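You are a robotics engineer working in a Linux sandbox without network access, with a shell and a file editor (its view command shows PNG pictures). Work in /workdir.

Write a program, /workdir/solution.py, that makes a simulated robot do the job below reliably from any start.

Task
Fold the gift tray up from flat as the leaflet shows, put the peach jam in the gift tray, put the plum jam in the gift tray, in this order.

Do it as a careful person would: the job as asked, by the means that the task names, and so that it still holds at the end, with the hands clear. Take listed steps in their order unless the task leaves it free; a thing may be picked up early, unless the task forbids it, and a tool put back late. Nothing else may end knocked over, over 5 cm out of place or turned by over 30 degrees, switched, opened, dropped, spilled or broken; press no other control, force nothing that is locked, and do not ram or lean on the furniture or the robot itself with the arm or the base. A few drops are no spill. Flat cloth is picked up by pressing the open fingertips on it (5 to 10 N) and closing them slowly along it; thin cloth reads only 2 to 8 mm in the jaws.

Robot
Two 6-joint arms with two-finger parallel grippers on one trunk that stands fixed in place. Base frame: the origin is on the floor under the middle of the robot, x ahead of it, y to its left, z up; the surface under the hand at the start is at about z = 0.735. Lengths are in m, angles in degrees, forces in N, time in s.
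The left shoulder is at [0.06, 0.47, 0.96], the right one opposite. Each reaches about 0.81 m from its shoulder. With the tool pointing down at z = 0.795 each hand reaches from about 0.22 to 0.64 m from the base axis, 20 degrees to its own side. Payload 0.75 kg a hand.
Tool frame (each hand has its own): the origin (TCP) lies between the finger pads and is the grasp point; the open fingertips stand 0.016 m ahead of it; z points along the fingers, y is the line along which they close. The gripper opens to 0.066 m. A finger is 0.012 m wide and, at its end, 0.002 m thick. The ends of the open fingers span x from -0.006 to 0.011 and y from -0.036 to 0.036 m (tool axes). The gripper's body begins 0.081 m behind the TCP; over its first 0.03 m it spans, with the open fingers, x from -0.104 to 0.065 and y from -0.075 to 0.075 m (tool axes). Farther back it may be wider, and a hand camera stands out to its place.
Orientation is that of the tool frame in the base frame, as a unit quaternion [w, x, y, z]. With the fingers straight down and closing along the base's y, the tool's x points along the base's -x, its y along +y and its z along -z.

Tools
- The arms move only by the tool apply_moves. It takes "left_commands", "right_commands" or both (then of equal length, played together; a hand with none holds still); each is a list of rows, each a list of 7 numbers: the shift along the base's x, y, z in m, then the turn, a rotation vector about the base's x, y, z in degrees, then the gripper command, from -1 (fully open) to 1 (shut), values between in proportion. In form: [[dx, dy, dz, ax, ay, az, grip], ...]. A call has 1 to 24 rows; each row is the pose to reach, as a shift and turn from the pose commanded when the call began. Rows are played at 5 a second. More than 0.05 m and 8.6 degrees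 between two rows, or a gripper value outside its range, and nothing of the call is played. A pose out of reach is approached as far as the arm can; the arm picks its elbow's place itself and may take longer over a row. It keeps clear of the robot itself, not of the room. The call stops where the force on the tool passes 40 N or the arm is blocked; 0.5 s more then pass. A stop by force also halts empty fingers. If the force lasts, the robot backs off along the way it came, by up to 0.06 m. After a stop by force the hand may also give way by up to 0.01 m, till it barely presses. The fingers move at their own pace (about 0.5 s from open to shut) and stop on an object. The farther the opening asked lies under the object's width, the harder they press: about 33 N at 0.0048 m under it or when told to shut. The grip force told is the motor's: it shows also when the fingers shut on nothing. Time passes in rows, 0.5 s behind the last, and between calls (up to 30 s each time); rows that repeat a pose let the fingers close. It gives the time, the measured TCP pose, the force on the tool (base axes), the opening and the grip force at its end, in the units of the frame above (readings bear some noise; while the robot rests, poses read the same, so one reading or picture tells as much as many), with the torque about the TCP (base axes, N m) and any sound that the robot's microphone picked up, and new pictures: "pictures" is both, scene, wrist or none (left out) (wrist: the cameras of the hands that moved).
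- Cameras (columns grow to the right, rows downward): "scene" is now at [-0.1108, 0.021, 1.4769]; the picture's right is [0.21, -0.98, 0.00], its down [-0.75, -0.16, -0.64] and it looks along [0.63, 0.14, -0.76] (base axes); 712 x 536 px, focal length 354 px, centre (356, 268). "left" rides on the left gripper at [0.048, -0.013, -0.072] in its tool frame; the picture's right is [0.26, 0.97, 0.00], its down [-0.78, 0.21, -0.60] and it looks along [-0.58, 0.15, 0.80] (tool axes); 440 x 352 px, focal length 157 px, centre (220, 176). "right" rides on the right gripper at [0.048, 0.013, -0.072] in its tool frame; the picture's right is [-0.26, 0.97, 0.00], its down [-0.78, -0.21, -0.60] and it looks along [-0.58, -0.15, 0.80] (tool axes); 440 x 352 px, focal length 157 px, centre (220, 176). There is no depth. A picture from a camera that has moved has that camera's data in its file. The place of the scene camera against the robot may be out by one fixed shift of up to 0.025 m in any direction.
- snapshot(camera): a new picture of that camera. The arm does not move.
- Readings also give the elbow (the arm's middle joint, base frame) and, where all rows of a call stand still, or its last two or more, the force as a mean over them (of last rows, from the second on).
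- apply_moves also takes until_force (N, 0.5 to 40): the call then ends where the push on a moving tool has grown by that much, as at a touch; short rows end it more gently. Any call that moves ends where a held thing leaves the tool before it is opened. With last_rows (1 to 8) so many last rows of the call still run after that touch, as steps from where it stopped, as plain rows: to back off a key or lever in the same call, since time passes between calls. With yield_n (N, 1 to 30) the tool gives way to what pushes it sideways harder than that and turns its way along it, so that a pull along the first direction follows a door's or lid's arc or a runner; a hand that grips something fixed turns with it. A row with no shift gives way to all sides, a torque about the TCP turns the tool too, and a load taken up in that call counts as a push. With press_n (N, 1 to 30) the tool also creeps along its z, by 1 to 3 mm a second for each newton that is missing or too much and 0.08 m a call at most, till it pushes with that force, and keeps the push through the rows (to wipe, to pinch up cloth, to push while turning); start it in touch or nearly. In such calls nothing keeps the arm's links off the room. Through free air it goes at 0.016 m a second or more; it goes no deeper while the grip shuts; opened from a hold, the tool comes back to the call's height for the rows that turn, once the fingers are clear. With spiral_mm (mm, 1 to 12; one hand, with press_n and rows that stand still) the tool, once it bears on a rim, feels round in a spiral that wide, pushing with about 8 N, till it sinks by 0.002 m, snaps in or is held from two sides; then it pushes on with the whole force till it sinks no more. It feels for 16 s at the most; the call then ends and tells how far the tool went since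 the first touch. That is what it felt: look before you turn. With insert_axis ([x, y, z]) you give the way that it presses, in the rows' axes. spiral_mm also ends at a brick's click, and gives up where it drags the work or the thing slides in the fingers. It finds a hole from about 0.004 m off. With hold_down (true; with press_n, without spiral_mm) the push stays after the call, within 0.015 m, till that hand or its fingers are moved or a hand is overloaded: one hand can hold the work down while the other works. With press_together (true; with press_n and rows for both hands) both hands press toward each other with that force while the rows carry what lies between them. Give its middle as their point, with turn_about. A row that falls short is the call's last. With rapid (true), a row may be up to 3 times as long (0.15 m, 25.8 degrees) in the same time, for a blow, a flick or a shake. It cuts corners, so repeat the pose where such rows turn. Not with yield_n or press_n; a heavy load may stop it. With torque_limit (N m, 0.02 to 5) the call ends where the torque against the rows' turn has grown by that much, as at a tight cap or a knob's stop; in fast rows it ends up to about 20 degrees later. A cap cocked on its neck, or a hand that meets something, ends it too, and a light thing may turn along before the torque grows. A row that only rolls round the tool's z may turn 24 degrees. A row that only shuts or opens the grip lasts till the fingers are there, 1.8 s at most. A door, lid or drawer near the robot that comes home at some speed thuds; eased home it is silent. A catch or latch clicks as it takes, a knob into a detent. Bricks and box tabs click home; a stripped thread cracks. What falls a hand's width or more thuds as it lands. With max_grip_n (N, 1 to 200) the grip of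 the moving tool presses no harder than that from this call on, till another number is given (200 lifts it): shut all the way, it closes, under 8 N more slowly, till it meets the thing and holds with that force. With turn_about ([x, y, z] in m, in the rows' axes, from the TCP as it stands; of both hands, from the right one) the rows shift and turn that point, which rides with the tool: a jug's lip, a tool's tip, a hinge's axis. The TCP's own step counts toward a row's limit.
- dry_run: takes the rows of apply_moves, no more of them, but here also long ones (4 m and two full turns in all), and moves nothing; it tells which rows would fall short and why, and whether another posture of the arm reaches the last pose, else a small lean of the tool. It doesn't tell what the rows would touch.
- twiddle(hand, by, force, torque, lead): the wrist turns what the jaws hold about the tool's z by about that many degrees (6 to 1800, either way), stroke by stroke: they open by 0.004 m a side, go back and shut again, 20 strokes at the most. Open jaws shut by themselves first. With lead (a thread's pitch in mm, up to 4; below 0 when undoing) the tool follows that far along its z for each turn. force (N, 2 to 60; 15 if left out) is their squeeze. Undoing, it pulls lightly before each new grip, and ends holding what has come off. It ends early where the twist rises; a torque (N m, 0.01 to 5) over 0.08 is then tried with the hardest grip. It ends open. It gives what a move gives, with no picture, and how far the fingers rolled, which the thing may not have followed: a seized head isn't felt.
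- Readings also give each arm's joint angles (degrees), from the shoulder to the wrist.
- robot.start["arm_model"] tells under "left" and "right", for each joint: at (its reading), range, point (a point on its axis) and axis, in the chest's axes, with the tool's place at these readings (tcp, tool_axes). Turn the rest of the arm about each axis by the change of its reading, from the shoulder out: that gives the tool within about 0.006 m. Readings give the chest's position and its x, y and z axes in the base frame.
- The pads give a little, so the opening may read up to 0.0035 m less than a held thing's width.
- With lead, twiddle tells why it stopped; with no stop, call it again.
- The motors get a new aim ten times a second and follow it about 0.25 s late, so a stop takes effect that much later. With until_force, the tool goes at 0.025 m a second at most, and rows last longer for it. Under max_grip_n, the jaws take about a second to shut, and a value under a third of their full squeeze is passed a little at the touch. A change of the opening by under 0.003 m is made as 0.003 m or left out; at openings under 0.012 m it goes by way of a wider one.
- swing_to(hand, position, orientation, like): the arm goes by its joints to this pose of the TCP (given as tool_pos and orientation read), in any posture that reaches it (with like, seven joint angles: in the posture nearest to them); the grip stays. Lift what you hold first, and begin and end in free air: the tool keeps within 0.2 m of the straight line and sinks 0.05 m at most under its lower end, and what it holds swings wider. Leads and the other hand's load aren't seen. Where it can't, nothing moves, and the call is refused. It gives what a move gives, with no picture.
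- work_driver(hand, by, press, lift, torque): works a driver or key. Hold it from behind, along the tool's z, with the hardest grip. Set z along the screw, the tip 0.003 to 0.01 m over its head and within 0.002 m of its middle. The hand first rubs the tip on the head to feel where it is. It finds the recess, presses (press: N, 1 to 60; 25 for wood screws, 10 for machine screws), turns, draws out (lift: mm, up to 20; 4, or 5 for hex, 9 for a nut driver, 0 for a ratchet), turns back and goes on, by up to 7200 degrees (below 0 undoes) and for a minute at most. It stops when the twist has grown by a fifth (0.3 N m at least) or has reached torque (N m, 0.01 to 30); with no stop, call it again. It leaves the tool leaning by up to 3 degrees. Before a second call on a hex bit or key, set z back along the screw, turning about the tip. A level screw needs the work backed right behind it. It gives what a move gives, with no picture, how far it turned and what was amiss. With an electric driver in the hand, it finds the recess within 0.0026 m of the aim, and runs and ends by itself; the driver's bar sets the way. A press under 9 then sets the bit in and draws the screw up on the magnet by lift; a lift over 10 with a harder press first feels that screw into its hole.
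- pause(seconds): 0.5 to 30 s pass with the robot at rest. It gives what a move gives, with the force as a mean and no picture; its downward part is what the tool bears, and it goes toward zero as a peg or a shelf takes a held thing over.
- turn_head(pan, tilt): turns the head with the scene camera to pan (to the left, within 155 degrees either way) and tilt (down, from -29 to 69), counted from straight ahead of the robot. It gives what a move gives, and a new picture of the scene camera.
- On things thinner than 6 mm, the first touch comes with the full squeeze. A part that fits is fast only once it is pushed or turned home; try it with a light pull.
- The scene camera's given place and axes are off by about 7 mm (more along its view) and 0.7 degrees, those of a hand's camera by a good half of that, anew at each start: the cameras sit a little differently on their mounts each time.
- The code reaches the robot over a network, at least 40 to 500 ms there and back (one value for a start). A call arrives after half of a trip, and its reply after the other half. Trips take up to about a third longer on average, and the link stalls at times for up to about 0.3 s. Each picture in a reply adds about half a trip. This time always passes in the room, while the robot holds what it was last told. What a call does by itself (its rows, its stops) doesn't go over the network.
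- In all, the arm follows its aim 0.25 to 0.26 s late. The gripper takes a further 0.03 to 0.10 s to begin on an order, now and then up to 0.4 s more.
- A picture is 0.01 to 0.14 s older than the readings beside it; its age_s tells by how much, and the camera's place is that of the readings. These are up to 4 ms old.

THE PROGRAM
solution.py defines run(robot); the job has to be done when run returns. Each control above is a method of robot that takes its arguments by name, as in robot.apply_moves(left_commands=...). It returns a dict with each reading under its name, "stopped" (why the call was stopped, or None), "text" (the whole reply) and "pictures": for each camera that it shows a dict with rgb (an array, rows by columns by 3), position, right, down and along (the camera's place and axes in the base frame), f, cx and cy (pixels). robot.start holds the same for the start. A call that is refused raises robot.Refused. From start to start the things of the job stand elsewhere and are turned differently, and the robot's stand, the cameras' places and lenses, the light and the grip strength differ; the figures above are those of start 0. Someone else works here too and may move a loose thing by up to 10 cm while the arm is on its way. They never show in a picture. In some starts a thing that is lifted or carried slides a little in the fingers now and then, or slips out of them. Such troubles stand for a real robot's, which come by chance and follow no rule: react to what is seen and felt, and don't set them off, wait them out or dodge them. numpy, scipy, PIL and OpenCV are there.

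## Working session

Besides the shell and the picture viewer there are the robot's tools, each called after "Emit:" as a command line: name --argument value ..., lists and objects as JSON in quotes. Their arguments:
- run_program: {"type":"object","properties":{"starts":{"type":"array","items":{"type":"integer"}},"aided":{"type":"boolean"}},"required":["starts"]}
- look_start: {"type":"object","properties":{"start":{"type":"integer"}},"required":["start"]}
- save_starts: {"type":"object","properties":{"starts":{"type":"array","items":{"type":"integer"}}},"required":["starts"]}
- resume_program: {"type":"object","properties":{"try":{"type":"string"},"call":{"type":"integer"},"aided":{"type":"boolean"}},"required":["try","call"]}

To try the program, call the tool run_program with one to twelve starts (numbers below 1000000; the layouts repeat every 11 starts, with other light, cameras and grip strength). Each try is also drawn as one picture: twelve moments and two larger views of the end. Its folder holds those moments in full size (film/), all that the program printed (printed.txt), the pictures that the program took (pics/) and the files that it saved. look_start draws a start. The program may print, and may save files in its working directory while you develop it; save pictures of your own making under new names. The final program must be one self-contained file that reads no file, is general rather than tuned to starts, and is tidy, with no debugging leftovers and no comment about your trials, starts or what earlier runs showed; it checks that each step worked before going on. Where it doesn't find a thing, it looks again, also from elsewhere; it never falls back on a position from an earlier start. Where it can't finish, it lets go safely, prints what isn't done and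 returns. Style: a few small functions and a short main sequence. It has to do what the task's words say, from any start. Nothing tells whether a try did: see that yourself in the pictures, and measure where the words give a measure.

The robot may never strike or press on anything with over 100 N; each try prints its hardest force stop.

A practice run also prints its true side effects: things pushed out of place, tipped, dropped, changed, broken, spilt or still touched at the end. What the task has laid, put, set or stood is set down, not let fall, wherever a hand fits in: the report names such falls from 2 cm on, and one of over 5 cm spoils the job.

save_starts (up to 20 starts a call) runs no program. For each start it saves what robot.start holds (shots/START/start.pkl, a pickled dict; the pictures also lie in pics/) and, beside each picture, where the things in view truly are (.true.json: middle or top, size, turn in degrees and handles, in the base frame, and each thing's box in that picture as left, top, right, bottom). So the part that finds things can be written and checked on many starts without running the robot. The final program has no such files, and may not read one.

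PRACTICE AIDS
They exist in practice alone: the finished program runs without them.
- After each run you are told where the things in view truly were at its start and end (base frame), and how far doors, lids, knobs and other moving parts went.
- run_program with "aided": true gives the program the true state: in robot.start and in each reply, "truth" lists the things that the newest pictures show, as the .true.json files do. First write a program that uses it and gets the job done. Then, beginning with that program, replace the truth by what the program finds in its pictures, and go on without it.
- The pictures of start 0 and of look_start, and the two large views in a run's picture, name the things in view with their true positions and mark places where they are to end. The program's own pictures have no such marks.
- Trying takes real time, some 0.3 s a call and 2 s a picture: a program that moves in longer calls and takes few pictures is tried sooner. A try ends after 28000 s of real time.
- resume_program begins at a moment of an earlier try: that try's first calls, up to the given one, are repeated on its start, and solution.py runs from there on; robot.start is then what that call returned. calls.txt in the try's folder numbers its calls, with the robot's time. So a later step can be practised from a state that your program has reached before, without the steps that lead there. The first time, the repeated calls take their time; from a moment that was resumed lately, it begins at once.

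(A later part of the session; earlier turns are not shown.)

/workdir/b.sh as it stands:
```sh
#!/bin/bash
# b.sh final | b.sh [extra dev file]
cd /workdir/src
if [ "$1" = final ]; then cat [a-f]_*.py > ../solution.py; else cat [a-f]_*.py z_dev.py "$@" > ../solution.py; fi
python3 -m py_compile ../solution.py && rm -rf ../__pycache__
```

```bash
cd /workdir; cat src/d_fold.py
```

```text
# ---------------------------------------------------------------- folding

# Where the tray is to lie for each long wall and for the ends, within the arms' reach and clear of the jars;
# then how far off that it may be.
WALL_POSES = {-1: ((0.42, -0.058, 0), (0.022, 0.032, 9)), 1: ((0.405, -0.093, 0), (0.02, 0.018, 9))}
ENDS_POSE, ENDS_RANGE = (0.345, -0.1, -90), ((0.345, -0.075, -90), (0.017, 0.045, 8))
ROLL_Y = -0.05    # where either hand can lean in over an end


class Side:
    """The side of the tray that faces an arm. Places are (outward, ahead, up) in mm from the tray's middle."""

    def __init__(self, arm, shift=0):
        x, y, yaw = arm.cell.belief.mean[POSE]
        self.middle, self.yaw, self.sign = vec(x, y, TABLE) + shift, wrap(yaw, 90), arm.sign
        self.out = heading(self.yaw + 90 * self.sign)

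    def place(self, out, ahead, up):
        return self.middle + (out * self.out + ahead * heading(self.yaw) + up * UP) / 1000

    def hand(self, out, ahead, up, jaws, look, tilt, toward=90):
        """The camera faces `look` and the fingers tilt `toward`, both in degrees from ahead round to this side."""
        axes = hand_axes(self.yaw + self.sign * look, self.yaw + self.sign * toward, tilt)
        return Aim(self.place(out, ahead, up), axes, jaws)

    def outer(self, out, ahead, up, lean, jaws):
        """The hand leans outward and closes across the side; its outer fingertip is at the place."""
        c, s = cos_sin(lean)
        return self.hand(out - c * jaws / 2, ahead, up + s * jaws / 2, jaws, 0, -lean)

    def inner(self, out, ahead, up, lean, jaws):
        """The same for the inner fingertip."""
        return self.outer(out, ahead, up, lean, -jaws).opened(jaws)

    def over_wall(self, ahead, up, jaws):
        """The other hand, set to grip a long wall while this side's end is folded."""
        return self.hand(-30, ahead, up, jaws, -90, 20)


def approach(cell, *aims):
    """Bring the hands to where a step begins, and see from there that it is still the right step."""
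    step, place = next_step(cell), cell.belief.mean[:2].copy()
    for arm, aim in aims:
        arm.travel(aim)
    cell.look(*(arm for arm, _ in aims))
    if next_step(cell) != step or norm(cell.belief.mean[:2] - place) > 0.03:
        raise Trouble("the tray has changed")


def reaching(arm, place, up, most_tilt):
    """The shut fingers `up` mm over a place on the table, tilted away from the shoulder to reach far."""
    tip = vec(*place[:2], TABLE + up / 1000)
    outward = bearing(tip - arm.shoulder)
    return Aim(tip, hand_axes(outward, outward, np.interp(arm.distance(tip), (0.47, 0.67), (0, most_tilt))), SHUT)


def drag_tray(cell, goal, along=0):
    """Draw the tray back within reach, by a fingertip that presses on its floor `along` mm from the middle."""
    arm = cell.left if cell.belief.mean[1] > 0 else cell.right

    def finger(pose, up):
        return reaching(arm, pose[:2] + along / 1000 * heading(cell.belief.mean[2])[:2], up, 30)

    cell.park(cell.other(arm))
    approach(cell, (arm, finger(cell.belief.mean, 90).opened(OPEN)))
    start, end = finger(cell.belief.mean, 4), finger(goal, 4)
    cell.belief.expect(POSE, [*goal[:2], cell.belief.mean[2]], (0.015, 0.015, 10))
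    arm.fly(*[start.raised(86)] * 3, start.raised(16))
    arm.move(start, start.leaning(0), start.leaning(8), end.leaning(8), end.leaning(0), step=0.008)
    arm.move(end.raised(86))
    cell.find_tray()


def shove_blank(cell, goal):
    """Turn and push the flat blank by two fingertips in opposite notches of its outline."""
    state, arms = cell.belief.mean, cell.arms
    state[2] = wrap(state[2], 180)
    sense = 1 if state[2] < 0 else -1

    def pin(arm, pose, gap, up):
        notch = (54 + gap) * heading(pose[2] + 90) - sense * (142 + gap) * heading(pose[2])
        return reaching(arm, pose[:2] + arm.sign * notch[:2] / 1000, up, 40)

    if norm(state[:2] - goal[:2]) > 0.12 or not all(arm.reaches(pin(arm, state, 16, 0).tip, 0.715) for arm in arms):
        return drag_tray(cell, goal)
    cell.park(*arms)
    approach(cell, *((arm, pin(arm, state, 16, 80).opened(OPEN)) for arm in arms))
    start = cell.belief.mean[POSE]
    end = goal + np.r_[np.clip(goal[:2] - start[:2], -0.007, 0.007), 5 * sense]
    poses = np.linspace(start, end, int(max(abs(end - start) / (0.006, 0.006, 2))) + 2)[1:]
    cell.belief.expect(POSE, goal, (0.012, 0.012, 6))
    cell.play({arm: [pin(arm, start, 16, up) for up in (80, 80, 20, 5)] for arm in arms})
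    cell.play({arm: [pin(arm, start, 16, 5)] * 4 + [pin(arm, pose, 9, 5) for pose in poses] for arm in arms}, press_n=2)
    cell.play({arm: [pin(arm, end, 14, 25), pin(arm, end, 16, 85)] for arm in arms})
    cell.look(*arms)


def carry_tray(cell, goal):
    """Lift the tray a little by a standing wall, and set it down in another pose."""
    state = cell.belief.mean
    side = -1 if state[WALL[-1]] > STANDING else 1
    arm, flip = cell.right if side < 0 else cell.left, 180 * (state[2] < -105)

    def grip(pose, up):
        tip = vec(*pose[:2], TABLE) + (57 * side * heading(pose[2] + 90) + up * UP) / 1000
        return Aim(tip, hand_axes(pose[2] + flip), SHUT)

    if not arm.reaches(grip(state, 0).tip, 0.58) and norm(state[:2] - goal[:2]) > 0.025:
        return drag_tray(cell, goal)
    cell.park(cell.other(arm))
    approach(cell, (arm, grip(state, 90).opened(40)))
    start = cell.belief.mean[POSE]
    way = goal - start
    poses = [start + way * (t ** 3, t ** 3, t) + vec(0.02 * np.sin(np.pi * t), 0, 0)
             for t in np.linspace(0, 1, int(max(abs(way) / (0.02, 0.02, 5))) + 2)]
    grip_wall(arm, grip(start, 25), side * heading(start[2] + 90))
    cell.belief.expect([*POSE, WALL[side]], [*goal, 89], (0.01, 0.01, 4, 4))
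    arm.move(*(grip(pose, 40) for pose in poses), grip(goal, 25), carrying=True)
    release_wall(arm)
    cell.look(arm)


def pry_wall(cell, arm):
    """Press a fingertip against a lying wall's edge and draw it up by friction, as far as it will follow."""
    holder, side, crease = cell.other(arm), Side(arm), WALL[arm.sign]
    lean, grip = (12, 10) if cell.belief.mean[crease] < 3 else (20, 8)
    inward, down = -1.5 * grip * side.out, -6 * UP
    cell.belief.expect(crease, 15, 8, WALL_GUESSES)
    arm.fly(*(side.outer(116, -15, up, lean, 60) for up in (50, 25)), max_grip_n=200)
    arm.fly(side.outer(116, -15, 10, lean, 60))
    touch = side.outer(116, -15, 2, lean, 60)
    arm.move(touch, touch.leaning(6), step=0.008)
    holder.brace(9 * side.out - 22 * UP)
    arm.move(arm.aim.opened(SHUT), max_grip_n=4)
    jaws = arm.width()

    def edge(angle):
        c, s = cos_sin(angle)
        return side.outer(56.5 + 53.5 * c, -15, 2 + 53.5 * s, lean, jaws).opened(SHUT).pushing(inward)

    arm.move(*[edge(0).leaning(0).pushing(inward + down)] * 2, max_grip_n=grip)
    for first, last in (3, 22), (22, 26), (26, 32), (32, 55), (55, 55):
        arm.move(*map(edge, np.linspace(first, last, 10)))
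        if arm.width() < 2:
            break
    free = arm.aim.opened(OPEN)
    arm.move(free.by(0.004 * side.out), free.by(0.02 * side.out), free.by(0.04 * side.out).raised(10), max_grip_n=200)
    arm.fly(side.outer(135, -15, 65, 20, 60))
    holder.move(holder.aim.leaning(12))


def overfold_wall(cell, arm, last):
    """Fold a wall far past upright and press it down there, so that it springs back to stand."""
    side, crease = Side(arm), WALL[arm.sign]
    first = cell.belief.mean[crease]
    c, s = cos_sin(first)

    def finger(out, up):
        return side.outer(56.5 + out, 25, up, 38, SHUT)

    def behind(angle):
        c, s = cos_sin(angle)
        return finger(44.5 * c + 4 * s, 1.5 + 44.5 * s - 4 * c)

    cell.belief.expect(crease, 88, 6, WALL_GUESSES)
    cell.belief.expect([EAR[end, arm.sign] for end in END], -22, 12)
    arm.fly(finger(53.5 * c + 22, 53.5 * s + 32), finger(53.5 * c + 22, 53.5 * s + 12),
            finger(53.5 * c + 14, max(4, min(53.5 * s - 16, 42 * s))))
    arm.move(*map(behind, np.linspace(first + 15, 140, int((140 - first) / 6))),
             *(behind(angle).pushing(-15 * UP) for angle in (144, last)), step=0.012)
    cell.wait(6)
    arm.move(*map(behind, np.linspace(last, 70, 9)), finger(45, 50), finger(60, 80), step=0.012)
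    arm.fly(side.outer(135, -15, 85, 20, 60))


def grip_wall(arm, grip, outward):
    """Take a long wall, which may lean outward, between the jaws; that sets it upright."""
    around = grip.by(0.005 * outward).opened(40)
    arm.fly(around.raised(65), around)
    arm.move(grip.opened(40), grip, max_grip_n=25)
    if arm.width() < 0.8:
        raise Trouble("a long wall was missed")


def release_wall(arm):
    free = arm.aim._replace(push=0 * UP)
    arm.move(free, free.opened(34), free.opened(34), max_grip_n=200)
    arm.move(arm.aim.raised(65))


def floor_pin(side):
    return side.hand(-8, -15, 4.5, SHUT, -70, 24, 68)


def pin_floor(holder, side):
    press = floor_pin(side)
    holder.fly(press.raised(85), press.raised(22))
    holder.move(press, press.leaning(0), press.leaning(12), press.leaning(12))


def scoop_wall(cell, arm):
    """Lift the blank by its standing wall, lay the other wall's edge on a slanted finger, and sweep that wall up."""
    holder, side = cell.other(arm), Side(arm)
    grip_wall(holder, side.hand(-57, 0, 25, SHUT, 0, 0), -side.out)
    cell.belief.loosen(POSE, (0.004, 0.004, 2))
    cell.belief.expect([WALL[arm.sign], WALL[-arm.sign]], (30, 77), 6)
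    cell.belief.expect(WALL[arm.sign], 30, 6, WALL_GUESSES)
    holder.move(holder.aim.raised(12), side.hand(-62, 0, 65, SHUT, 0, 16), carrying=True)
    arm.fly(*(side.outer(122, 25, up, 40, 60) for up in (70, 30, 5)))
    arm.move(side.outer(92, 25, 5, 40, 60), step=0.01)
    holder.move(side.hand(-59, 0, 26, SHUT, 0, 8), step=0.008, carrying=True)
    release_wall(holder)
    pin_floor(holder, side)
    sweep = (88, 18, 35), (80, 30, 30), (66, 40, 25)
    arm.move(*(side.outer(out, 25, up, lean, 60) for out, up, lean in sweep), step=0.005)
    cell.wait(1)
    arm.move(side.outer(86, 25, 31, 30, 60), side.outer(120, 25, 35, 30, 60), side.outer(135, 25, 65, 20, 60))
    cell.look(arm)


def fold_wall(cell, arm):
    holder, crease, side = cell.other(arm), WALL[arm.sign], Side(arm)
    scoop = cell.belief.mean[crease] < PRIED and cell.belief.mean[WALL[-arm.sign]] > STANDING
    approach(cell, (arm, side.outer(125, -15, 75, 12, 60)),
             (holder, side.hand(-62, 0, 90, 40, 0, 0) if scoop else floor_pin(side).raised(85)))
    if scoop:
        scoop_wall(cell, arm)
    else:
        pin_floor(holder, Side(arm))
        for _ in range(5):
            if cell.belief.mean[crease] < PRIED:
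                pry_wall(cell, arm)
                cell.look(arm)
    if cell.belief.mean[crease] < PRIED:
        raise Trouble("a long wall stays down")
    for last in 155, 156, 158:
        overfold_wall(cell, arm, last)
        cell.look(arm)
        if cell.belief.mean[crease] > UPRIGHT:
            break
    cell.creased.add(arm.sign)
    holder.move(holder.aim.leaning(0), holder.aim.raised(85))


def fold_ear(cell, arm, side, wall):
    """Swing an ear far in with the shut fingers and hold it there, so that it springs back to lie across the end."""

    def behind(angle, gap=7, up=25):
        c, s = cos_sin(angle)
        return side.outer(90 + 40 * c + gap * s, wall * (56.5 - 40 * s + gap * c), up, 20, SHUT)

    cell.belief.doubt(EAR[-arm.sign, wall], EAR_GUESSES)
    cell.belief.loosen(WALL[wall], 5)
    arm.fly(behind(-40, 26, 75), behind(-40, 26, 30))
    arm.move(*map(behind, np.linspace(-35, 140, 20)))
    cell.belief.expect(EAR[-arm.sign, wall], 80, 4, EAR_GUESSES)
    cell.wait(4)
    arm.move(*map(behind, np.linspace(140, 75, 5)), behind(65), behind(65, up=75))


def fold_ears(cell, arm):
    """Fold in the ears of one end, while the other hand's open fingers hold the floor down and the walls apart."""
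    holder = cell.other(arm)

    def prop(up, jaws):
        return Side(arm).hand(-12, 0, up, jaws, -90, 22)

    approach(cell, (arm, Side(arm).outer(150, -98, 85, 20, SHUT)), (holder, prop(90, 40)))
    side, press = Side(arm), prop(4.5, OPEN)
    holder.fly(prop(90, 40), prop(20, 40))
    holder.move(*[press.raised(8)] * 3, press, press.leaning(0), press.leaning(10), press.leaning(10))
    for wall in -1, 1:
        if cell.belief.mean[EAR[-arm.sign, wall]] < STANDING:
            fold_ear(cell, arm, side, wall)
    free = press.raised(6)
    holder.move(press.leaning(0), free, free, *[free.opened(30)] * 3, free.raised(79).opened(30))
    cell.belief.loosen(POSE, (0.005, 0.005, 2))
    cell.look(*cell.arms)


def slide_tray(cell, holder, y):
    """Slide the held tray sideways, and hold it down there."""
    shift, held = vec(0, y - cell.belief.mean[1], 0), holder.aim
    if norm(shift) > 0.012:
        cell.belief.expect(1, y, 0.003)
        holder.move(held.leaning(0), held.raised(3), held.raised(3).by(shift), held.by(shift), carrying=True)
    holder.move(holder.aim.leaning(0), holder.aim.leaning(14))


def raise_flap(cell, arm):
    """Lift the tray, slip a finger under the flat end flap, and sweep it up over the ears."""
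    holder, side = cell.other(arm), Side(arm)
    held = holder.aim.raised(0)

    def finger(out, up, lean=32, jaws=OPEN):
        return side.outer(out, -12, up, lean, jaws)

    def under(angle):
        (c, s), radius = cos_sin(angle), np.interp(angle, (0, 30, 90), (102, 94, 86))
        return finger(94 + radius * c, radius * s, np.interp(angle, (30, 90), (32, 24)))

    cell.belief.expect(END[-arm.sign], FLAP_RAISED, 6, FLAP_GUESSES)
    holder.move(held.raised(30 if closed(cell, arm.sign) else 40), carrying=True)
    arm.fly(finger(222, 70), finger(222, 30), finger(220, 11))
    arm.move(finger(195, 11))
    holder.move(held, held.leaning(14), carrying=True)
    arm.move(*map(under, np.arange(8, 93, 7)), step=0.014)
    cell.wait(2)
    arm.move(finger(80, 85, 26, 58), finger(66, 79, 28, 52), step=0.005)
    cell.wait(2)
    arm.move(finger(100, 85, 24, 60), finger(145, 90, 20), finger(165, 128, 20))


def roll_flap(cell, arm):
    """Push the raised flap up, over and down into the tray, then pinch it against the outer wall."""
    side, creases = Side(arm), END[-arm.sign]
    reach, height = np.array(cos_sin(np.cumsum(cell.belief.mean[creases]))) @ (53.2, 6.7, 51) + (93.2, 1.5)
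    level = np.clip(height - 10, 70, 82)
    cell.belief.expect(creases, FLAP_LOCKED, 4, FLAP_GUESSES)
    arm.fly(*(side.inner(max(reach, 135) + 14, 0, up, 35, 60) for up in (max(height + 15, 95), level - 2)))
    over = ((112, level, 35, 60, 0), (88, level, 35, 60, 0), (68, min(level, 77), 35, 60, 0),
            (55, 66, 34, 58, 2), (49, 53, 30, 56, 4), (50, 41, 24, 51, 5),
            (56, 30, 17, 43, 5), (60, 22, 6, 40, 4), (64, 13, -6, 37, 3))
    aims = (side.inner(out, 0, up, lean, jaws).pushing(-force * UP) for out, up, lean, jaws, force in over)
    arm.move(*aims, step=0.012)
    arm.move(*(side.outer(103.5, 0, 17, -12, jaws).pushing(-3 * UP) for jaws in (36, 36, 32, 28, 24, 21, 18, 17)))


def seat_tabs(cell, arm, pinch):
    """Squeeze the doubled end wall to bring the tabs over their slots, then stroke it downward in a lighter pinch."""
    side = Side(arm)
    arm.move(side.hand(90, 0, max(20, 1000 * (arm.aim.tip[2] - TABLE)), 18, 0, 3), side.hand(90, 0, 26, 18, 0, 0))
    arm.move(*[arm.aim.opened(SHUT)] * 3, max_grip_n=18)
    arm.move(*[arm.aim] * 2, max_grip_n=pinch)
    arm.move(*(side.hand(90, 0, up, SHUT, 0, 0).leaning(1.3 * pinch) for up in (24, 20, 20, 16, 16, 12, 12)))
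    arm.move(*[arm.aim.raised(0).opened(24)] * 2, max_grip_n=200)


def press_ridge(arm):
    top = Side(arm).hand(88, 0, 56, SHUT, 90, 0)
    arm.fly(arm.aim.raised(65), top.raised(23), top.raised(8))
    arm.move(top, top.leaning(0), *[top.leaning(14)] * 3, top.leaning(0), top.raised(25))


def fold_end(cell, arm):
    holder, end = cell.other(arm), -arm.sign
    if not raised(cell, end):
        for wall in WALL:
            cell.belief.doubt(EAR[end, wall], EAR_GUESSES)
    approach(cell, (arm, Side(arm).outer(222, -12, 75, 32, OPEN)), (holder, Side(arm).over_wall(-62, 90, 40)))
    side, clicks = Side(arm), cell.clicks
    for wall in (-1,) if closed(cell, end) or closed(cell, -end) else (1, -1):
        grip_wall(holder, side.over_wall(56.5 * wall, 25, SHUT), wall * heading(side.yaw))
        cell.belief.expect(WALL[wall], 89, 3)
        if wall > 0:
            release_wall(holder)
    if not raised(cell, end):
        if arm is cell.left:
            slide_tray(cell, holder, ENDS_POSE[1])
        raise_flap(cell, arm)
    arm.fly(Side(arm, vec(0, ROLL_Y - cell.belief.mean[1], 0)).inner(170, 0, 115, 35, 60))
    slide_tray(cell, holder, ROLL_Y)
    cell.look(arm)
    if not raised(cell, end):
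        raise Trouble("an end flap stays down")
    if closed(cell, end):
        arm.fly(Side(arm).hand(90, 0, 85, 30, 0, 0), Side(arm).hand(90, 0, 26, 30, 0, 0))
    else:
        roll_flap(cell, arm)
    try:
        for pinch in 6, 9:
            if cell.clicks == clicks:
                seat_tabs(cell, arm, pinch)
        press_ridge(arm)
    finally:
        cell.tries[end] = cell.tries[end] - 1 if cell.clicks == clicks else 0
    arm.fly(Side(arm).outer(170, -12, 90, 25, 40))
    release_wall(holder)
    cell.look(*cell.arms)


def raised(cell, end):
    outer, top, _ = cell.belief.mean[END[end]]
    return outer + top > 48


def closed(cell, end):
    outer, top, inner = cell.belief.mean[END[end]]
    return outer > 78 and top + inner > 150


def next_step(cell):
    """What the leaflet asks for next, and with which arm or to which pose; None once the tray is folded."""
    state = cell.belief.mean

    def near(pose, tolerance):
        return cell.setbacks < 3 and (abs(state[POSE] - pose) < tolerance).all()

    for arm in cell.right, cell.left:
        if state[WALL[arm.sign]] < STANDING or arm.sign not in cell.creased:
            pose, tolerance = WALL_POSES[arm.sign]
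            if near(pose, tolerance):
                return fold_wall, arm
            return carry_tray if max(state[WALL[1]], state[WALL[-1]]) > STANDING else shove_blank, pose
    steps = [(fold_ears, arm) for arm in (cell.right, cell.left)
             if not closed(cell, -arm.sign) and min(state[EAR[-arm.sign, wall]] for wall in WALL) < STANDING]
    steps += [(fold_end, arm) for arm in (cell.left, cell.right)
              if not closed(cell, -arm.sign) or cell.tries[-arm.sign] > 0]
    if not steps:
        return None
    return steps[0] if near(*ENDS_RANGE) else (carry_tray, ENDS_POSE)


def fold_tray(cell):
    cell.find_tray()
    for _ in range(20):
        if not (step := next_step(cell)):
            return
        cell.setbacks += 1
        step[0](cell, *step[1:])
        cell.setbacks = 0
    raise Trouble("the tray does not come together")
```

```bash
cd /workdir; sed -n 85,108p src/b_tray.py; cat src/z_dev.py; cat /tmp/t9.py; cat /tmp/j1.py
```

```text
# ---------------------------------------------------------------- cameras

def project(camera, points):
    ray = points - camera["position"]
    depth = np.maximum(ray @ camera["along"], 0.01)
    flat = np.stack([ray @ camera["right"], ray @ camera["down"]], -1) / depth[..., None]
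    return camera["f"] * flat + vec(camera["cx"], camera["cy"]) - 0.5


def pixel_grid(view):
    return np.moveaxis(np.indices(view["rgb"].shape[:2])[::-1], 0, -1)


def back_project(camera, pixels, z):
    flat = (pixels + 0.5 - vec(camera["cx"], camera["cy"])) / camera["f"]
    ray = flat[..., :1] * camera["right"] + flat[..., 1:] * camera["down"] + camera["along"]
    return camera["position"] + ray * (z - camera["position"][2]) / np.minimum(ray[..., 2:], -1e-3)


def displaced(camera, change, about=None):
    """The camera shifted by change[:3] and turned by change[3:]."""
    turn, about = turned(change[3:]), camera["position"] if about is None else about
    return dict(camera, position=about + change[:3] + turn @ (camera["position"] - about),


# ======================= DEV ONLY =======================
import pickle as _pk, time as _time, sys as _sys
from PIL import Image as _Im
np.set_printoptions(precision=3, suppress=True, linewidth=200)
_N = [0]; _T = {}; _OFF = [np.zeros(3)]
_NAMES = ['back wall','front wall','right back ear','right front ear','left back ear','left front ear','right outer wall','right wall top','right inner wall','left outer wall','left wall top','left inner wall']
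_SHORT = 'w+ w- e++ e+- e-+ e-- o+ t+ i+ o- t- i-'.split()
def _log(*a):
    with open('dbg.txt', 'a') as f: print(*a, file=f)
def _truth(cell):
    g = _T.get('gift tray')
    if not g: return None
    yaw = g['yaw']; a = np.array([_T.get('gift tray ' + n, {}).get('now', 0) for n in _NAMES], float)
    if abs(wrap(yaw - cell.belief.mean[2])) > 90: a = a[[1,0,5,4,3,2,9,10,11,6,7,8]]; yaw += 180
    return np.r_[g['centre'][:2], cell.belief.mean[2] + wrap(yaw - cell.belief.mean[2]), a]
def _fmt(s):
    if s is None: return ''
    return '(%.0f %.0f %.0f) ' % (s[0]*1000, s[1]*1000, s[2]) + ' '.join('%s%.0f' % (n + ':', a) for n, a in zip(_SHORT, s[3:15]) if abs(a) > 1.5)
def _dump(cell):
    d = {k: v for k, v in cell.__dict__.items() if k not in ('robot', 'now', 'left', 'right', 'arms', 'belief')}
    arms = [dict({k: v for k, v in a.__dict__.items() if k not in ('cell', 'chain', 'row')}, row=(tuple(a.row.aim),) + tuple(a.row[1:]), chain=a.chain.__dict__) for a in cell.arms]
    _pk.dump((d, cell.belief.__dict__, arms, _T), open('state%03d.pkl' % _N[0], 'wb'))
def _load(robot, path):
    d, b, arms, T = _pk.load(open(path, 'rb')); _N[0] = int(path[-7:-4]); _T.update(T)
    cell = Cell.__new__(Cell); cell.__dict__.update(d); cell.robot, cell.now = robot, robot.start
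    cell.belief = Belief(); cell.belief.__dict__.update(b); out = []
    for a in arms:
        arm = Arm.__new__(Arm); arm.__dict__.update(a); arm.cell = cell; arm.chain = Chain.__new__(Chain); arm.chain.__dict__.update(a['chain'])
        arm.row = Row(Aim(*a['row'][0]), *a['row'][1:]); out.append(arm)
    cell.left, cell.right = cell.arms = tuple(out)
    return cell
_call0 = Cell.call; _HEARD = []
def _call(cell, name, **k):
    _dump(cell)
    try: r = _call0(cell, name, **k)
    except Trouble as t: _log('REFUSED', name, t); raise
    _N[0] += 1
    if _N[0] > 750: raise RuntimeError('call cap')
    for t in r.get('truth') or []: _T[t['name']] = t
    extra = [l[:160] for l in r['text'].split('\n') if name in ('apply_moves', 'swing_to', 'pause') and not l.startswith(('left_', 'right_', 'clock', 'chest', 'head pan', 'left joints', 'right joints', 'stops so far'))]
    if extra: _log('  #%d !!' % _N[0], *extra)
    return r
Cell.call = _call
_play0 = Cell.play
def _play(cell, aims, *a, **k):
    try: _play0(cell, aims, *a, **k)
    finally:
        f = _sys._getframe(1)
        while f.f_code.co_name in ('move', 'fly', 'travel', 'wrapped'): f = f.f_back
        m = cell.belief.mean; Y = turned(UP * m[2]).T
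        for arm in aims:
            tip = arm.aim_of(arm.read_joints() + arm.offsets, 0).tip
            _log('  #%d %s %s' % (_N[0], arm.name[0], f.f_code.co_name), np.round(1000 * Y @ (arm.aim.tip - vec(m[0], m[1], TABLE))).astype(int), 'd', np.round(1000 * Y @ (tip - arm.aim.tip)).astype(int),
                 'F%.0f' % norm(arm.read('wrist_force')), 'w%.1f' % arm.width(), ('hold %s' % np.round(Y @ cell.other(arm).read('wrist_force')).astype(int)) if len(aims) == 1 and cell.other(arm).aim.resting else '', '|', _fmt(_truth(cell)))
Cell.play = _play
def _overlay(view, est, name):
    cam = corrected(view, est); im = cv2.resize(view['rgb'], None, fx=2, fy=2, interpolation=cv2.INTER_CUBIC)
    for o, a, b, n, shape in panels(est):
        P = o + (shape[:, :1] * a + shape[:, 1:] * b) / 1000
        if ((P - cam['position']) @ cam['along']).min() > 0.012: cv2.polylines(im, [np.round(((project(cam, P) + .5) * 2 - .5) * 16).astype('i4')], True, (0, 255, 255), 1, cv2.LINE_AA, 4)
    _Im.fromarray(im).save(name, quality=85)
_fine0 = Belief.fine_fit; _CELL = []
def _fine(b, views, prior, est):
    t0 = _time.time(); mean, cov = _fine0(b, views, prior, est); cell = _CELL[0]
    _pk.dump((dict(b.__dict__), [{k: v for k, v in w.items() if k not in ('redness', 'ratio', 'lit', 'vote')} for w in views], _truth(cell)), open('look%03d.pkl' % _N[0], 'wb'))
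    _log(' LOOK #%d %s agr %.2f %.2f' % (_N[0], ''.join(v['name'][0] for v in views), *agreement(views, mean)), _fmt(mean), np.round(mean[18:21], 1), np.round(mean[24:27], 1))
    _log(' TRUE', _fmt(_truth(cell)))
    for v in views: _overlay(v, mean, 'o%03d_%s.jpg' % (_N[0], v['name']))
    return mean, cov
Belief.fine_fit = _fine
_init0 = Cell.__init__
def _init(cell, robot):
    _init0(cell, robot); _CELL[:] = [cell]
    for t in robot.start.get('truth') or []: _T[t['name']] = t
Cell.__init__ = _init
def _trace(name):
    f = globals()[name]
    def wrapped(*a, **k):
        _log('STEP #%d' % _N[0], name, *[x.name if isinstance(x, Arm) else x for x in a[1:] if isinstance(x, (Arm, str, int))])
        try: return f(*a, **k)
        except Trouble as t: _log('TROUBLE #%d' % _N[0], name, t); raise
    globals()[name] = wrapped
for _n in 'drag_tray shove_blank carry_tray fold_wall fold_ears fold_end fold_tray pack_jar'.split():
    if _n in globals(): _trace(_n)
def _resume(robot, path):
    cell = _load(robot, path); _CELL[:] = [cell]; return cell
_spot0 = spot_jar
def spot_jar(view, kind, *rise):
    t = _spot0(view, kind, *rise); g = _T.get(kind + ' jam', {})
    _Im.fromarray(view['rgb']).save('j%03d_%s.png' % (_N[0], view['name']))
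    _pk.dump(({k: v for k, v in view.items() if k not in ('redness', 'ratio', 'lit', 'vote')}, kind, rise, dict(_T)), open('jar%03d_%s.pkl' % (_N[0], kind), 'wb'))
    _log(' JAR #%d' % _N[0], kind, view['name'], None if t is None else np.round(t * 1000).astype(int), 'true', g.get('centre'), 'tilt', g.get('tilt'))
    return t
exec(open('/tmp/lk.py').read())
import json
from PIL import Image
tiles=[]
for s in sorted(int(x) for x in os.listdir('shots')):
    st=pickle.load(open(f'shots/{s}/start.pkl','rb')); out=[]
    v=dict(st['pictures']['scene'],name='scene',pixel_area=(90/st['pictures']['scene']['f'])**2,**colour_maps(st['pictures']['scene']['rgb']))
    tr=json.load(open(glob.glob(f'shots/{s}/pics/*_scene.true.json')[0]))
    tr={t['name']:t for t in (tr if isinstance(tr,list) else tr['things'])}
    B=Belief(); ok=B.search(v); g=tr['gift tray']; ag=agreement([v],B.mean); bad=not ok or min(ag)<0.88 or abs(wrap(B.mean[2]-g['yaw'],180))>3
    out.append('tray %s %s %.0f agr %.2f %.2f'%(ok,np.round(1000*(B.mean[:2]-g['centre'][:2])),wrap(B.mean[2]-g['yaw'],180),*ag))
    for k in JAMS:
        t=spot_jar(corrected(v,B.mean),k); g2=tr.get(k+' jam')
        e=None if t is None else 1000*(t[:2]-g2['centre'][:2]-B.mean[:2]+g['centre'][:2]) if g2 else '?'
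        bad|=g2 is not None and (t is None or norm(e)>15) or (g2 is None and t is not None)
        out.append('%s %s'%(k,e if g2 else ('hidden',e)))
    if bad:
        print(s,*out,sep=' | ',flush=True); tiles.append(cv2.resize(v['rgb'][110:400,120:520],None,fx=1,fy=1))
if tiles: Image.fromarray(np.concatenate([np.concatenate((tiles+[tiles[0]*0]*3)[i:i+3],1) for i in range(0,len(tiles),3)])).save('/tmp/v/a.png')
exec(open('/tmp/off.py').read())
import glob,re
lay={0:(.559,.241,.461,.292),1:(.624,.245,.515,.237),2:(.396,.23,.475,.308),3:(.546,.294,.451,.239),4:(.385,.29,.47,.22),5:(.42,.238,.529,.253),6:(.601,.229,.492,.242),7:(.447,.326,.532,.256),8:(.389,.352,.451,.261),9:(.42,.232,.529,.239),10:(.392,.224,.469,.303)}
E={'left':[], 'scene':[]}
for f in sorted(glob.glob('runs/0[89]*/jar*.pkl')):
    v,kind,rise,T=pickle.load(open(f,'rb')); s=int(re.search(r'start(\d+)',f)[1])
    if v['name']!=sys.argv[1]: continue
    if v['name']=='left': true=np.r_[lay[s%11][:2] if kind=='peach' else lay[s%11][2:],0.8175]
    elif kind+' jam' in T: true=np.add(T[kind+' jam']['centre'],(0,0,0.0355))
    else: continue
    v=dict(v,**colour_maps(v['rgb'])); t=spot_jar(v,kind,*([(0,0.006,0.012)] if rise else []))
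    if t is None: print(f[5:],'NONE'); continue
    e=1000*(t-true); E[v['name']].append(e)
    if norm(e[:2])>(9 if rise else 15) or abs(e[2])>9: print(f[5:],e)
e=np.array(E[sys.argv[1]]); print(len(e),'mean',e.mean(0),'sd',e.std(0),'max',abs(e).max(0))
```

```bash
cd /workdir; ./b.sh; cat /tmp/lk.py /tmp/off.py; (time python3 /tmp/t9.py) 2>&1 | tail -20
```

```text
exec(open('/tmp/off.py').read())
import glob
def load(p):
    b,views,truth=pickle.load(open(p,'rb')); B=Belief(); B.__dict__.update(b)
    views=[dict(v,**colour_maps(v['rgb'])) for v in views]
    return B,views,truth
import pickle, os, sys
os.chdir('/workdir')
exec(''.join(open('src/'+f).read() for f in sorted(os.listdir('src')) if f[0] in 'abcdef' and f.endswith('.py')))
np.set_printoptions(precision=1, suppress=True, linewidth=200)
class R:
    start=pickle.load(open('shots/0/start.pkl','rb'))
cell=Cell(R)
def cmd(arm,aim):
    q=arm.posture(aim); r=arm.row_for(aim, arm.row._replace(joints=q))
    lim=arm.chain.limits.copy(); arm.chain.limits[1,1]=100
    j=arm.chain.inverse(r.position,r.axes,q); arm.chain.limits[:]=lim
    return q[1], j[1]
232 | tray True [ -2. -21.] -1 agr 0.99 0.99 | peach [16.3  0.7] | plum [11.1  4.1]
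239 | tray True [20. -2.] 1 agr 0.97 0.99 | peach [11.8  9.2] | plum [3.9 8.2]

real	0m37.340s
user	0m35.190s
sys	0m1.370s
```

```bash
cd /workdir; (time python3 /tmp/j1.py left) 2>&1 | tail -12; (time python3 /tmp/j1.py scene) 2>&1 | tail -20
```

```text
095_start1203/jar241_peach.pkl [10.8 -4.2 -5.5]
095_start1203/jar260_plum.pkl [ 9.1 -3.7 -5.5]
095_start159761/jar238_peach.pkl [14.2 -5.7 -5.5]
095_start159761/jar257_plum.pkl [ 9.5 -5.  -5.5]
095_start470228/jar292_peach.pkl [  5.7 -10.9   0.5]
095_start998877/jar251_peach.pkl [  9.9 -11.3   0.5]
095_start998877/jar270_plum.pkl [ 7.5 -7.7  0.5]
96 mean [ 6.3 -1.8 -4.2] sd [3.7 4.4 3. ] max [14.2 11.3 11.5]

real	0m12.303s
user	0m11.093s
sys	0m1.020s
081_start11/jar326_plum.pkl [14.   6.3 -5.5]
081_start11/jar328_peach.pkl [  7.3 -14.5   3.5]
081_start11/jar328_plum.pkl [12.8 -9.9 -5.5]
082_start105/jar331_peach.pkl [-14.3   9.8  -5.5]
082_start105/jar331_plum.pkl [-2.  16.1 -5.5]
086_start105/jar241_peach.pkl [-12.8   9.5  -5.5]
300 mean [ 3.2  1.7 -1. ] sd [4.7 4.7 4.5] max [14.5 16.1  5.5]

real	0m41.898s
user	0m39.928s
sys	0m1.924s
```

```bash
cd /workdir; ./b.sh final; wc -l solution.py; grep -n -i -E "truth|pickle|open\(|debug|dbg|start [0-9]|trial|todo" solution.py; grep -n "print(" solution.py; python3 -m pyflakes solution.py 2>&1 | head; md5sum solution.py; python3 -c "
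import random
random.seed(27)
for k in range(3):
    L=[random.randrange(2000,90000)*11+i for i in range(11)]; print(L)
"
```

```text
1411 solution.py
1388:            print("Beginning anew:", trouble)
1398:    print("Not done: " + "; ".join(undone) if undone else "All done.")
python3.13: No module named pyflakes
5baf465ed341d324c1778fce900fd26a  solution.py
[956989, 713890, 421687, 434316, 305166, 128617, 116254, 388802, 799939, 502214, 386649]
[558877, 602900, 286332, 379327, 367778, 730163, 124856, 941233, 848152, 965270, 135519]
[902638, 635064, 624527, 98002, 970017, 655638, 526213, 39453, 948714, 711918, 386693]
```

Emit:
run_program --starts '[956989,713890,421687,434316,305166,128617,116254,388802,799939,502214,386649]' --aided false

```text
start 956989: the program ran to its end; ended at 592 s after 285 calls; force stops 0; side effects: none; picture: runs/106_start956989/film.png
truly, at the start (base frame, m): gift tray middle [0.42, -0.012, 0.736], turned -66.0 degrees; peach jam middle [0.559, 0.241, 0.782], turned 71.0 degrees; gift tray inside top [0.423, -0.01, 0.738], turned -66.0 degrees; plum jam middle [0.461, 0.292, 0.782], turned 51.0 degrees; small jam board middle [0.51, 0.267, 0.741], turned 63.0 degrees; gift tray left back ear middle [0.447, 0.126, 0.736], turned to 0.0 degrees (shut 90.0, open 0.0); gift tray left inner wall middle [0.345, 0.151, 0.736], turned to -0.0 degrees (shut 90.0, open 0.0); gift tray left wall top middle [0.358, 0.124, 0.736], turned to -0.0 degrees (shut 90.0, open 0.0); gift tray left outer wall middle [0.37, 0.097, 0.736], turned to 0.0 degrees (shut 90.0, open 0.0); gift tray front wall middle [0.344, -0.047, 0.736], turned to -0.0 degrees (shut 90.0, open 0.0); gift tray left front ear middle [0.298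, 0.058, 0.736], turned to -0.0 degrees (shut 90.0, open 0.0); gift tray right front ear middle [0.393, -0.15, 0.736], turned to -0.0 degrees (shut 90.0, open 0.0); gift tray back wall middle [0.495, 0.022, 0.736], turned to -0.0 degrees (shut 90.0, open 0.0); gift tray right outer wall middle [0.469, -0.121, 0.736], turned to 0.0 degrees (shut 90.0, open 0.0); gift tray right wall top middle [0.482, -0.148, 0.736], turned to -0.0 degrees (shut 90.0, open 0.0); gift tray right inner wall middle [0.494, -0.175, 0.736], turned to -0.0 degrees (shut 90.0, open 0.0)
truly, at the end (base frame, m): gift tray middle [0.347, -0.046, 0.736], turned -90.0 degrees; peach jam middle [0.348, -0.083, 0.773], turned 32.0 degrees; gift tray inside top [0.351, -0.046, 0.738], turned -90.0 degrees; plum jam middle [0.347, -0.008, 0.773], turned 16.0 degrees; small jam board middle [0.51, 0.267, 0.741], turned 63.0 degrees; gift tray right wall top middle [0.348, -0.136, 0.79], turned to 86.9 degrees (shut 90.0, open 0.0); gift tray right outer wall middle [0.348, -0.139, 0.763], turned to 89.5 degrees (shut 90.0, open 0.0); gift tray right inner wall middle [0.348, -0.132, 0.764], turned to 92.3 degrees (shut 90.0, open 0.0); gift tray right front ear middle [0.316, -0.136, 0.761], turned to 89.5 degrees (shut 90.0, open 0.0); gift tray left wall top middle [0.347, 0.044, 0.79], turned to 88.7 degrees (shut 90.0, open 0.0); gift tray back wall middle [0.404, -0.046, 0.763], turned to 89.4 degrees (shut 90.0, open 0.0); gift tray left outer wall middle [0.347, 0.048, 0.763], turned to 89.5 degrees (shut 90.0, open 0.0); gift tray front wall middle [0.291, -0.046, 0.763], turned to 90.3 degrees (shut 90.0, open 0.0); gift tray left inner wall middle [0.347, 0.04, 0.764], turned to 90.5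 degrees (shut 90.0, open 0.0)
truly, parts that move: gift tray left back ear turns from 90 (shut) to 0 (open) degrees: 0 at the start, -73.8 to 145.7 on the way, 89.5 at the end; gift tray left inner wall turns from 90 (shut) to 0 (open) degrees: -0 at the start, -0 to 101.4 on the way, 90.5 at the end; gift tray left wall top turns from 90 (shut) to 0 (open) degrees: -0 at the start, -0.1 to 99.3 on the way, 88.7 at the end; gift tray left outer wall turns from 90 (shut) to 0 (open) degrees: 0 at the start, 0 to 90.5 on the way, 89.5 at the end; gift tray front wall turns from 90 (shut) to 0 (open) degrees: -0 at the start, -0 to 156.7 on the way, 90.3 at the end; gift tray left front ear turns from 90 (shut) to 0 (open) degrees: -0 at the start, -65 to 138.8 on the way, 89.5 at the end; gift tray right front ear turns from 90 (shut) to 0 (open) degrees: -0 at the start, -65 to 136.1 on the way, 89.5 at the end; gift tray back wall turns from 90 (shut) to 0 (open) degrees: -0 at the start, -0 to 159.4 on the way, 89.4 at the end
All done.

start 713890: the program ran to its end; ended at 624 s after 306 calls; force stops 0; side effects: none; picture: runs/106_start713890/film.png
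truly, at the start (base frame, m): gift tray middle [0.464, -0.081, 0.736], turned -64.0 degrees; peach jam middle [0.624, 0.245, 0.782], turned 102.0 degrees; gift tray inside top [0.468, -0.08, 0.738], turned -64.0 degrees; plum jam middle [0.515, 0.237, 0.782], turned 82.0 degrees; gift tray left inner wall middle [0.386, 0.08, 0.736], turned to -0.0 degrees (shut 90.0, open 0.0); gift tray left wall top middle [0.399, 0.053, 0.736], turned to -0.0 degrees (shut 90.0, open 0.0); gift tray front wall middle [0.389, -0.118, 0.736], turned to -0.0 degrees (shut 90.0, open 0.0); gift tray left outer wall middle [0.412, 0.027, 0.736], turned to 0.0 degrees (shut 90.0, open 0.0); gift tray left back ear middle [0.488, 0.057, 0.736], turned to 0.0 degrees (shut 90.0, open 0.0); gift tray left front ear middle [0.341, -0.014, 0.736], turned to -0.0 degrees (shut 90.0, open 0.0); gift tray right front ear middle [0.44, -0.22, 0.736], turned to -0.0 degrees (shut 90.0, open 0.0); small jam board middle [0.569, 0.241, 0.741], turned 94.0 degrees; gift tray right outer wall middle [0.516, -0.189, 0.736], turned to 0.0 degrees (shut 90.0, open 0.0); gift tray right wall top middle [0.529, -0.216, 0.736], turned to -0.0 degrees (shut 90.0, open 0.0); gift tray back wall middle [0.539, -0.045, 0.736], turned to -0.0 degrees (shut 90.0, open 0.0); gift tray right inner wall middle [0.542, -0.243, 0.736], turned to -0.0 degrees (shut 90.0, open 0.0)
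truly, at the end (base frame, m): gift tray middle [0.349, -0.048, 0.736], turned -91.0 degrees; peach jam middle [0.348, -0.081, 0.773], turned 61.0 degrees; gift tray inside top [0.353, -0.048, 0.738], turned -91.0 degrees; plum jam middle [0.348, -0.008, 0.773], turned 50.0 degrees; gift tray right wall top middle [0.348, -0.138, 0.79], turned to 88.3 degrees (shut 90.0, open 0.0); gift tray right outer wall middle [0.348, -0.141, 0.763], turned to 89.5 degrees (shut 90.0, open 0.0); small jam board middle [0.569, 0.241, 0.741], turned 94.0 degrees; gift tray right inner wall middle [0.348, -0.134, 0.764], turned to 90.9 degrees (shut 90.0, open 0.0); gift tray right front ear middle [0.316, -0.137, 0.762], turned to 89.5 degrees (shut 90.0, open 0.0); gift tray left wall top middle [0.351, 0.043, 0.79], turned to 87.6 degrees (shut 90.0, open 0.0); gift tray left outer wall middle [0.351, 0.046, 0.763], turned to 89.5 degrees (shut 90.0, open 0.0); gift tray back wall middle [0.406, -0.048, 0.763], turned to 89.4 degrees (shut 90.0, open 0.0); gift tray left inner wall middle [0.351, 0.039, 0.764], turned to 91.7 degrees (shut 90.0, open 0.0)
truly, parts that move: gift tray left inner wall turns from 90 (shut) to 0 (open) degrees: -0 at the start, -0 to 109 on the way, 91.7 at the end; gift tray left wall top turns from 90 (shut) to 0 (open) degrees: -0 at the start, -0.1 to 99.4 on the way, 87.6 at the end; gift tray front wall turns from 90 (shut) to 0 (open) degrees: -0 at the start, -0 to 157.2 on the way, 90 at the end; gift tray left outer wall turns from 90 (shut) to 0 (open) degrees: 0 at the start, 0 to 90.5 on the way, 89.5 at the end; gift tray left back ear turns from 90 (shut) to 0 (open) degrees: 0 at the start, -68.3 to 148.8 on the way, 89.5 at the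 end; gift tray left front ear turns from 90 (shut) to 0 (open) degrees: -0 at the start, -66.7 to 135 on the way, 89.5 at the end; gift tray right front ear turns from 90 (shut) to 0 (open) degrees: -0 at the start, -66.7 to 138.1 on the way, 89.5 at the end; gift tray right outer wall turns from 90 (shut) to 0 (open) degrees: 0 at the start, 0 to 90.5 on the way, 89.5 at the end
Beginning anew: the tray has changed
All done.

start 421687: the program ran to its end; ended at 539 s after 284 calls; force stops 0; side effects: none; picture: runs/106_start421687/film.png
truly, at the start (base frame, m): gift tray middle [0.418, -0.121, 0.736], turned 35.0 degrees; peach jam middle [0.396, 0.23, 0.782], turned -37.0 degrees; gift tray inside top [0.416, -0.118, 0.738], turned 35.0 degrees; plum jam middle [0.475, 0.308, 0.782], turned -57.0 degrees; small jam board middle [0.436, 0.269, 0.741], turned -45.0 degrees; gift tray left back ear middle [0.278, -0.12, 0.736], turned to 0.0 degrees (shut 90.0, open 0.0); gift tray left outer wall middle [0.32, -0.19, 0.736], turned to 0.0 degrees (shut 90.0, open 0.0); gift tray back wall middle [0.37, -0.053, 0.736], turned to -0.0 degrees (shut 90.0, open 0.0); gift tray left wall top middle [0.296, -0.207, 0.736], turned to -0.0 degrees (shut 90.0, open 0.0); gift tray left inner wall middle [0.272, -0.224, 0.736], turned to -0.0 degrees (shut 90.0, open 0.0); gift tray left front ear middle [0.372, -0.254, 0.736], turned to -0.0 degrees (shut 90.0, open 0.0); gift tray front wall middle [0.466, -0.189, 0.736], turned to -0.0 degrees (shut 90.0, open 0.0); gift tray right back ear middle [0.465, 0.012, 0.736], turned to -0.0 degrees (shut 90.0, open 0.0); gift tray right outer wall middle [0.516, -0.051, 0.736], turned to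 0.0 degrees (shut 90.0, open 0.0); gift tray right wall top middle [0.541, -0.034, 0.736], turned to -0.0 degrees (shut 90.0, open 0.0); gift tray right front ear middle [0.559, -0.121, 0.736], turned to -0.0 degrees (shut 90.0, open 0.0)
truly, at the end (base frame, m): gift tray middle [0.35, -0.05, 0.736], turned -90.0 degrees; peach jam middle [0.351, -0.09, 0.773], turned -65.0 degrees; gift tray inside top [0.354, -0.05, 0.738], turned -90.0 degrees; plum jam middle [0.349, -0.009, 0.773], turned -95.0 degrees; small jam board middle [0.436, 0.269, 0.741], turned -45.0 degrees; gift tray right wall top middle [0.349, -0.14, 0.79], turned to 82.4 degrees (shut 90.0, open 0.0); gift tray right outer wall middle [0.349, -0.143, 0.763], turned to 89.5 degrees (shut 90.0, open 0.0); gift tray right inner wall middle [0.349, -0.136, 0.764], turned to 96.8 degrees (shut 90.0, open 0.0); gift tray right front ear middle [0.318, -0.14, 0.761], turned to 89.5 degrees (shut 90.0, open 0.0); gift tray left wall top middle [0.35, 0.04, 0.79], turned to 87.2 degrees (shut 90.0, open 0.0); gift tray left outer wall middle [0.35, 0.044, 0.763], turned to 89.5 degrees (shut 90.0, open 0.0); gift tray back wall middle [0.407, -0.05, 0.763], turned to 89.4 degrees (shut 90.0, open 0.0); gift tray front wall middle [0.293, -0.05, 0.763], turned to 90.3 degrees (shut 90.0, open 0.0); gift tray left inner wall middle [0.35, 0.036, 0.764], turned to 92.0 degrees (shut 90.0, open 0.0)
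truly, parts that move: gift tray left back ear turns from 90 (shut) to 0 (open) degrees: 0 at the start, -71.9 to 146.4 on the way, 89.5 at the end; gift tray left outer wall turns from 90 (shut) to 0 (open) degrees: 0 at the start, 0 to 90.5 on the way, 89.5 at the end; gift tray back wall turns from 90 (shut) to 0 (open) degrees: -0 at the start, -0 to 158.8 on the way, 89.4 at the end; gift tray left wall top turns from 90 (shut) to 0 (open) degrees: -0 at the start, -0 to 98.7 on the way, 87.2 at the end; gift tray left inner wall turns from 90 (shut) to 0 (open) degrees: -0 at the start, -0 to 109 on the way, 92 at the end; gift tray left front ear turns from 90 (shut) to 0 (open) degrees: -0 at the start, -66.8 to 139.4 on the way, 89.5 at the end; gift tray front wall turns from 90 (shut) to 0 (open) degrees: -0 at the start, -0 to 157.3 on the way, 90.3 at the end; gift tray right back ear turns from 90 (shut) to 0 (open) degrees: -0 at the start, -71.9 to 147.6 on the way, 89.5 at the end
All done.

start 434316: the program ran to its end; ended at 688 s after 319 calls; force stops 1, the hardest at 40 N; side effects: none; picture: runs/106_start434316/film.png
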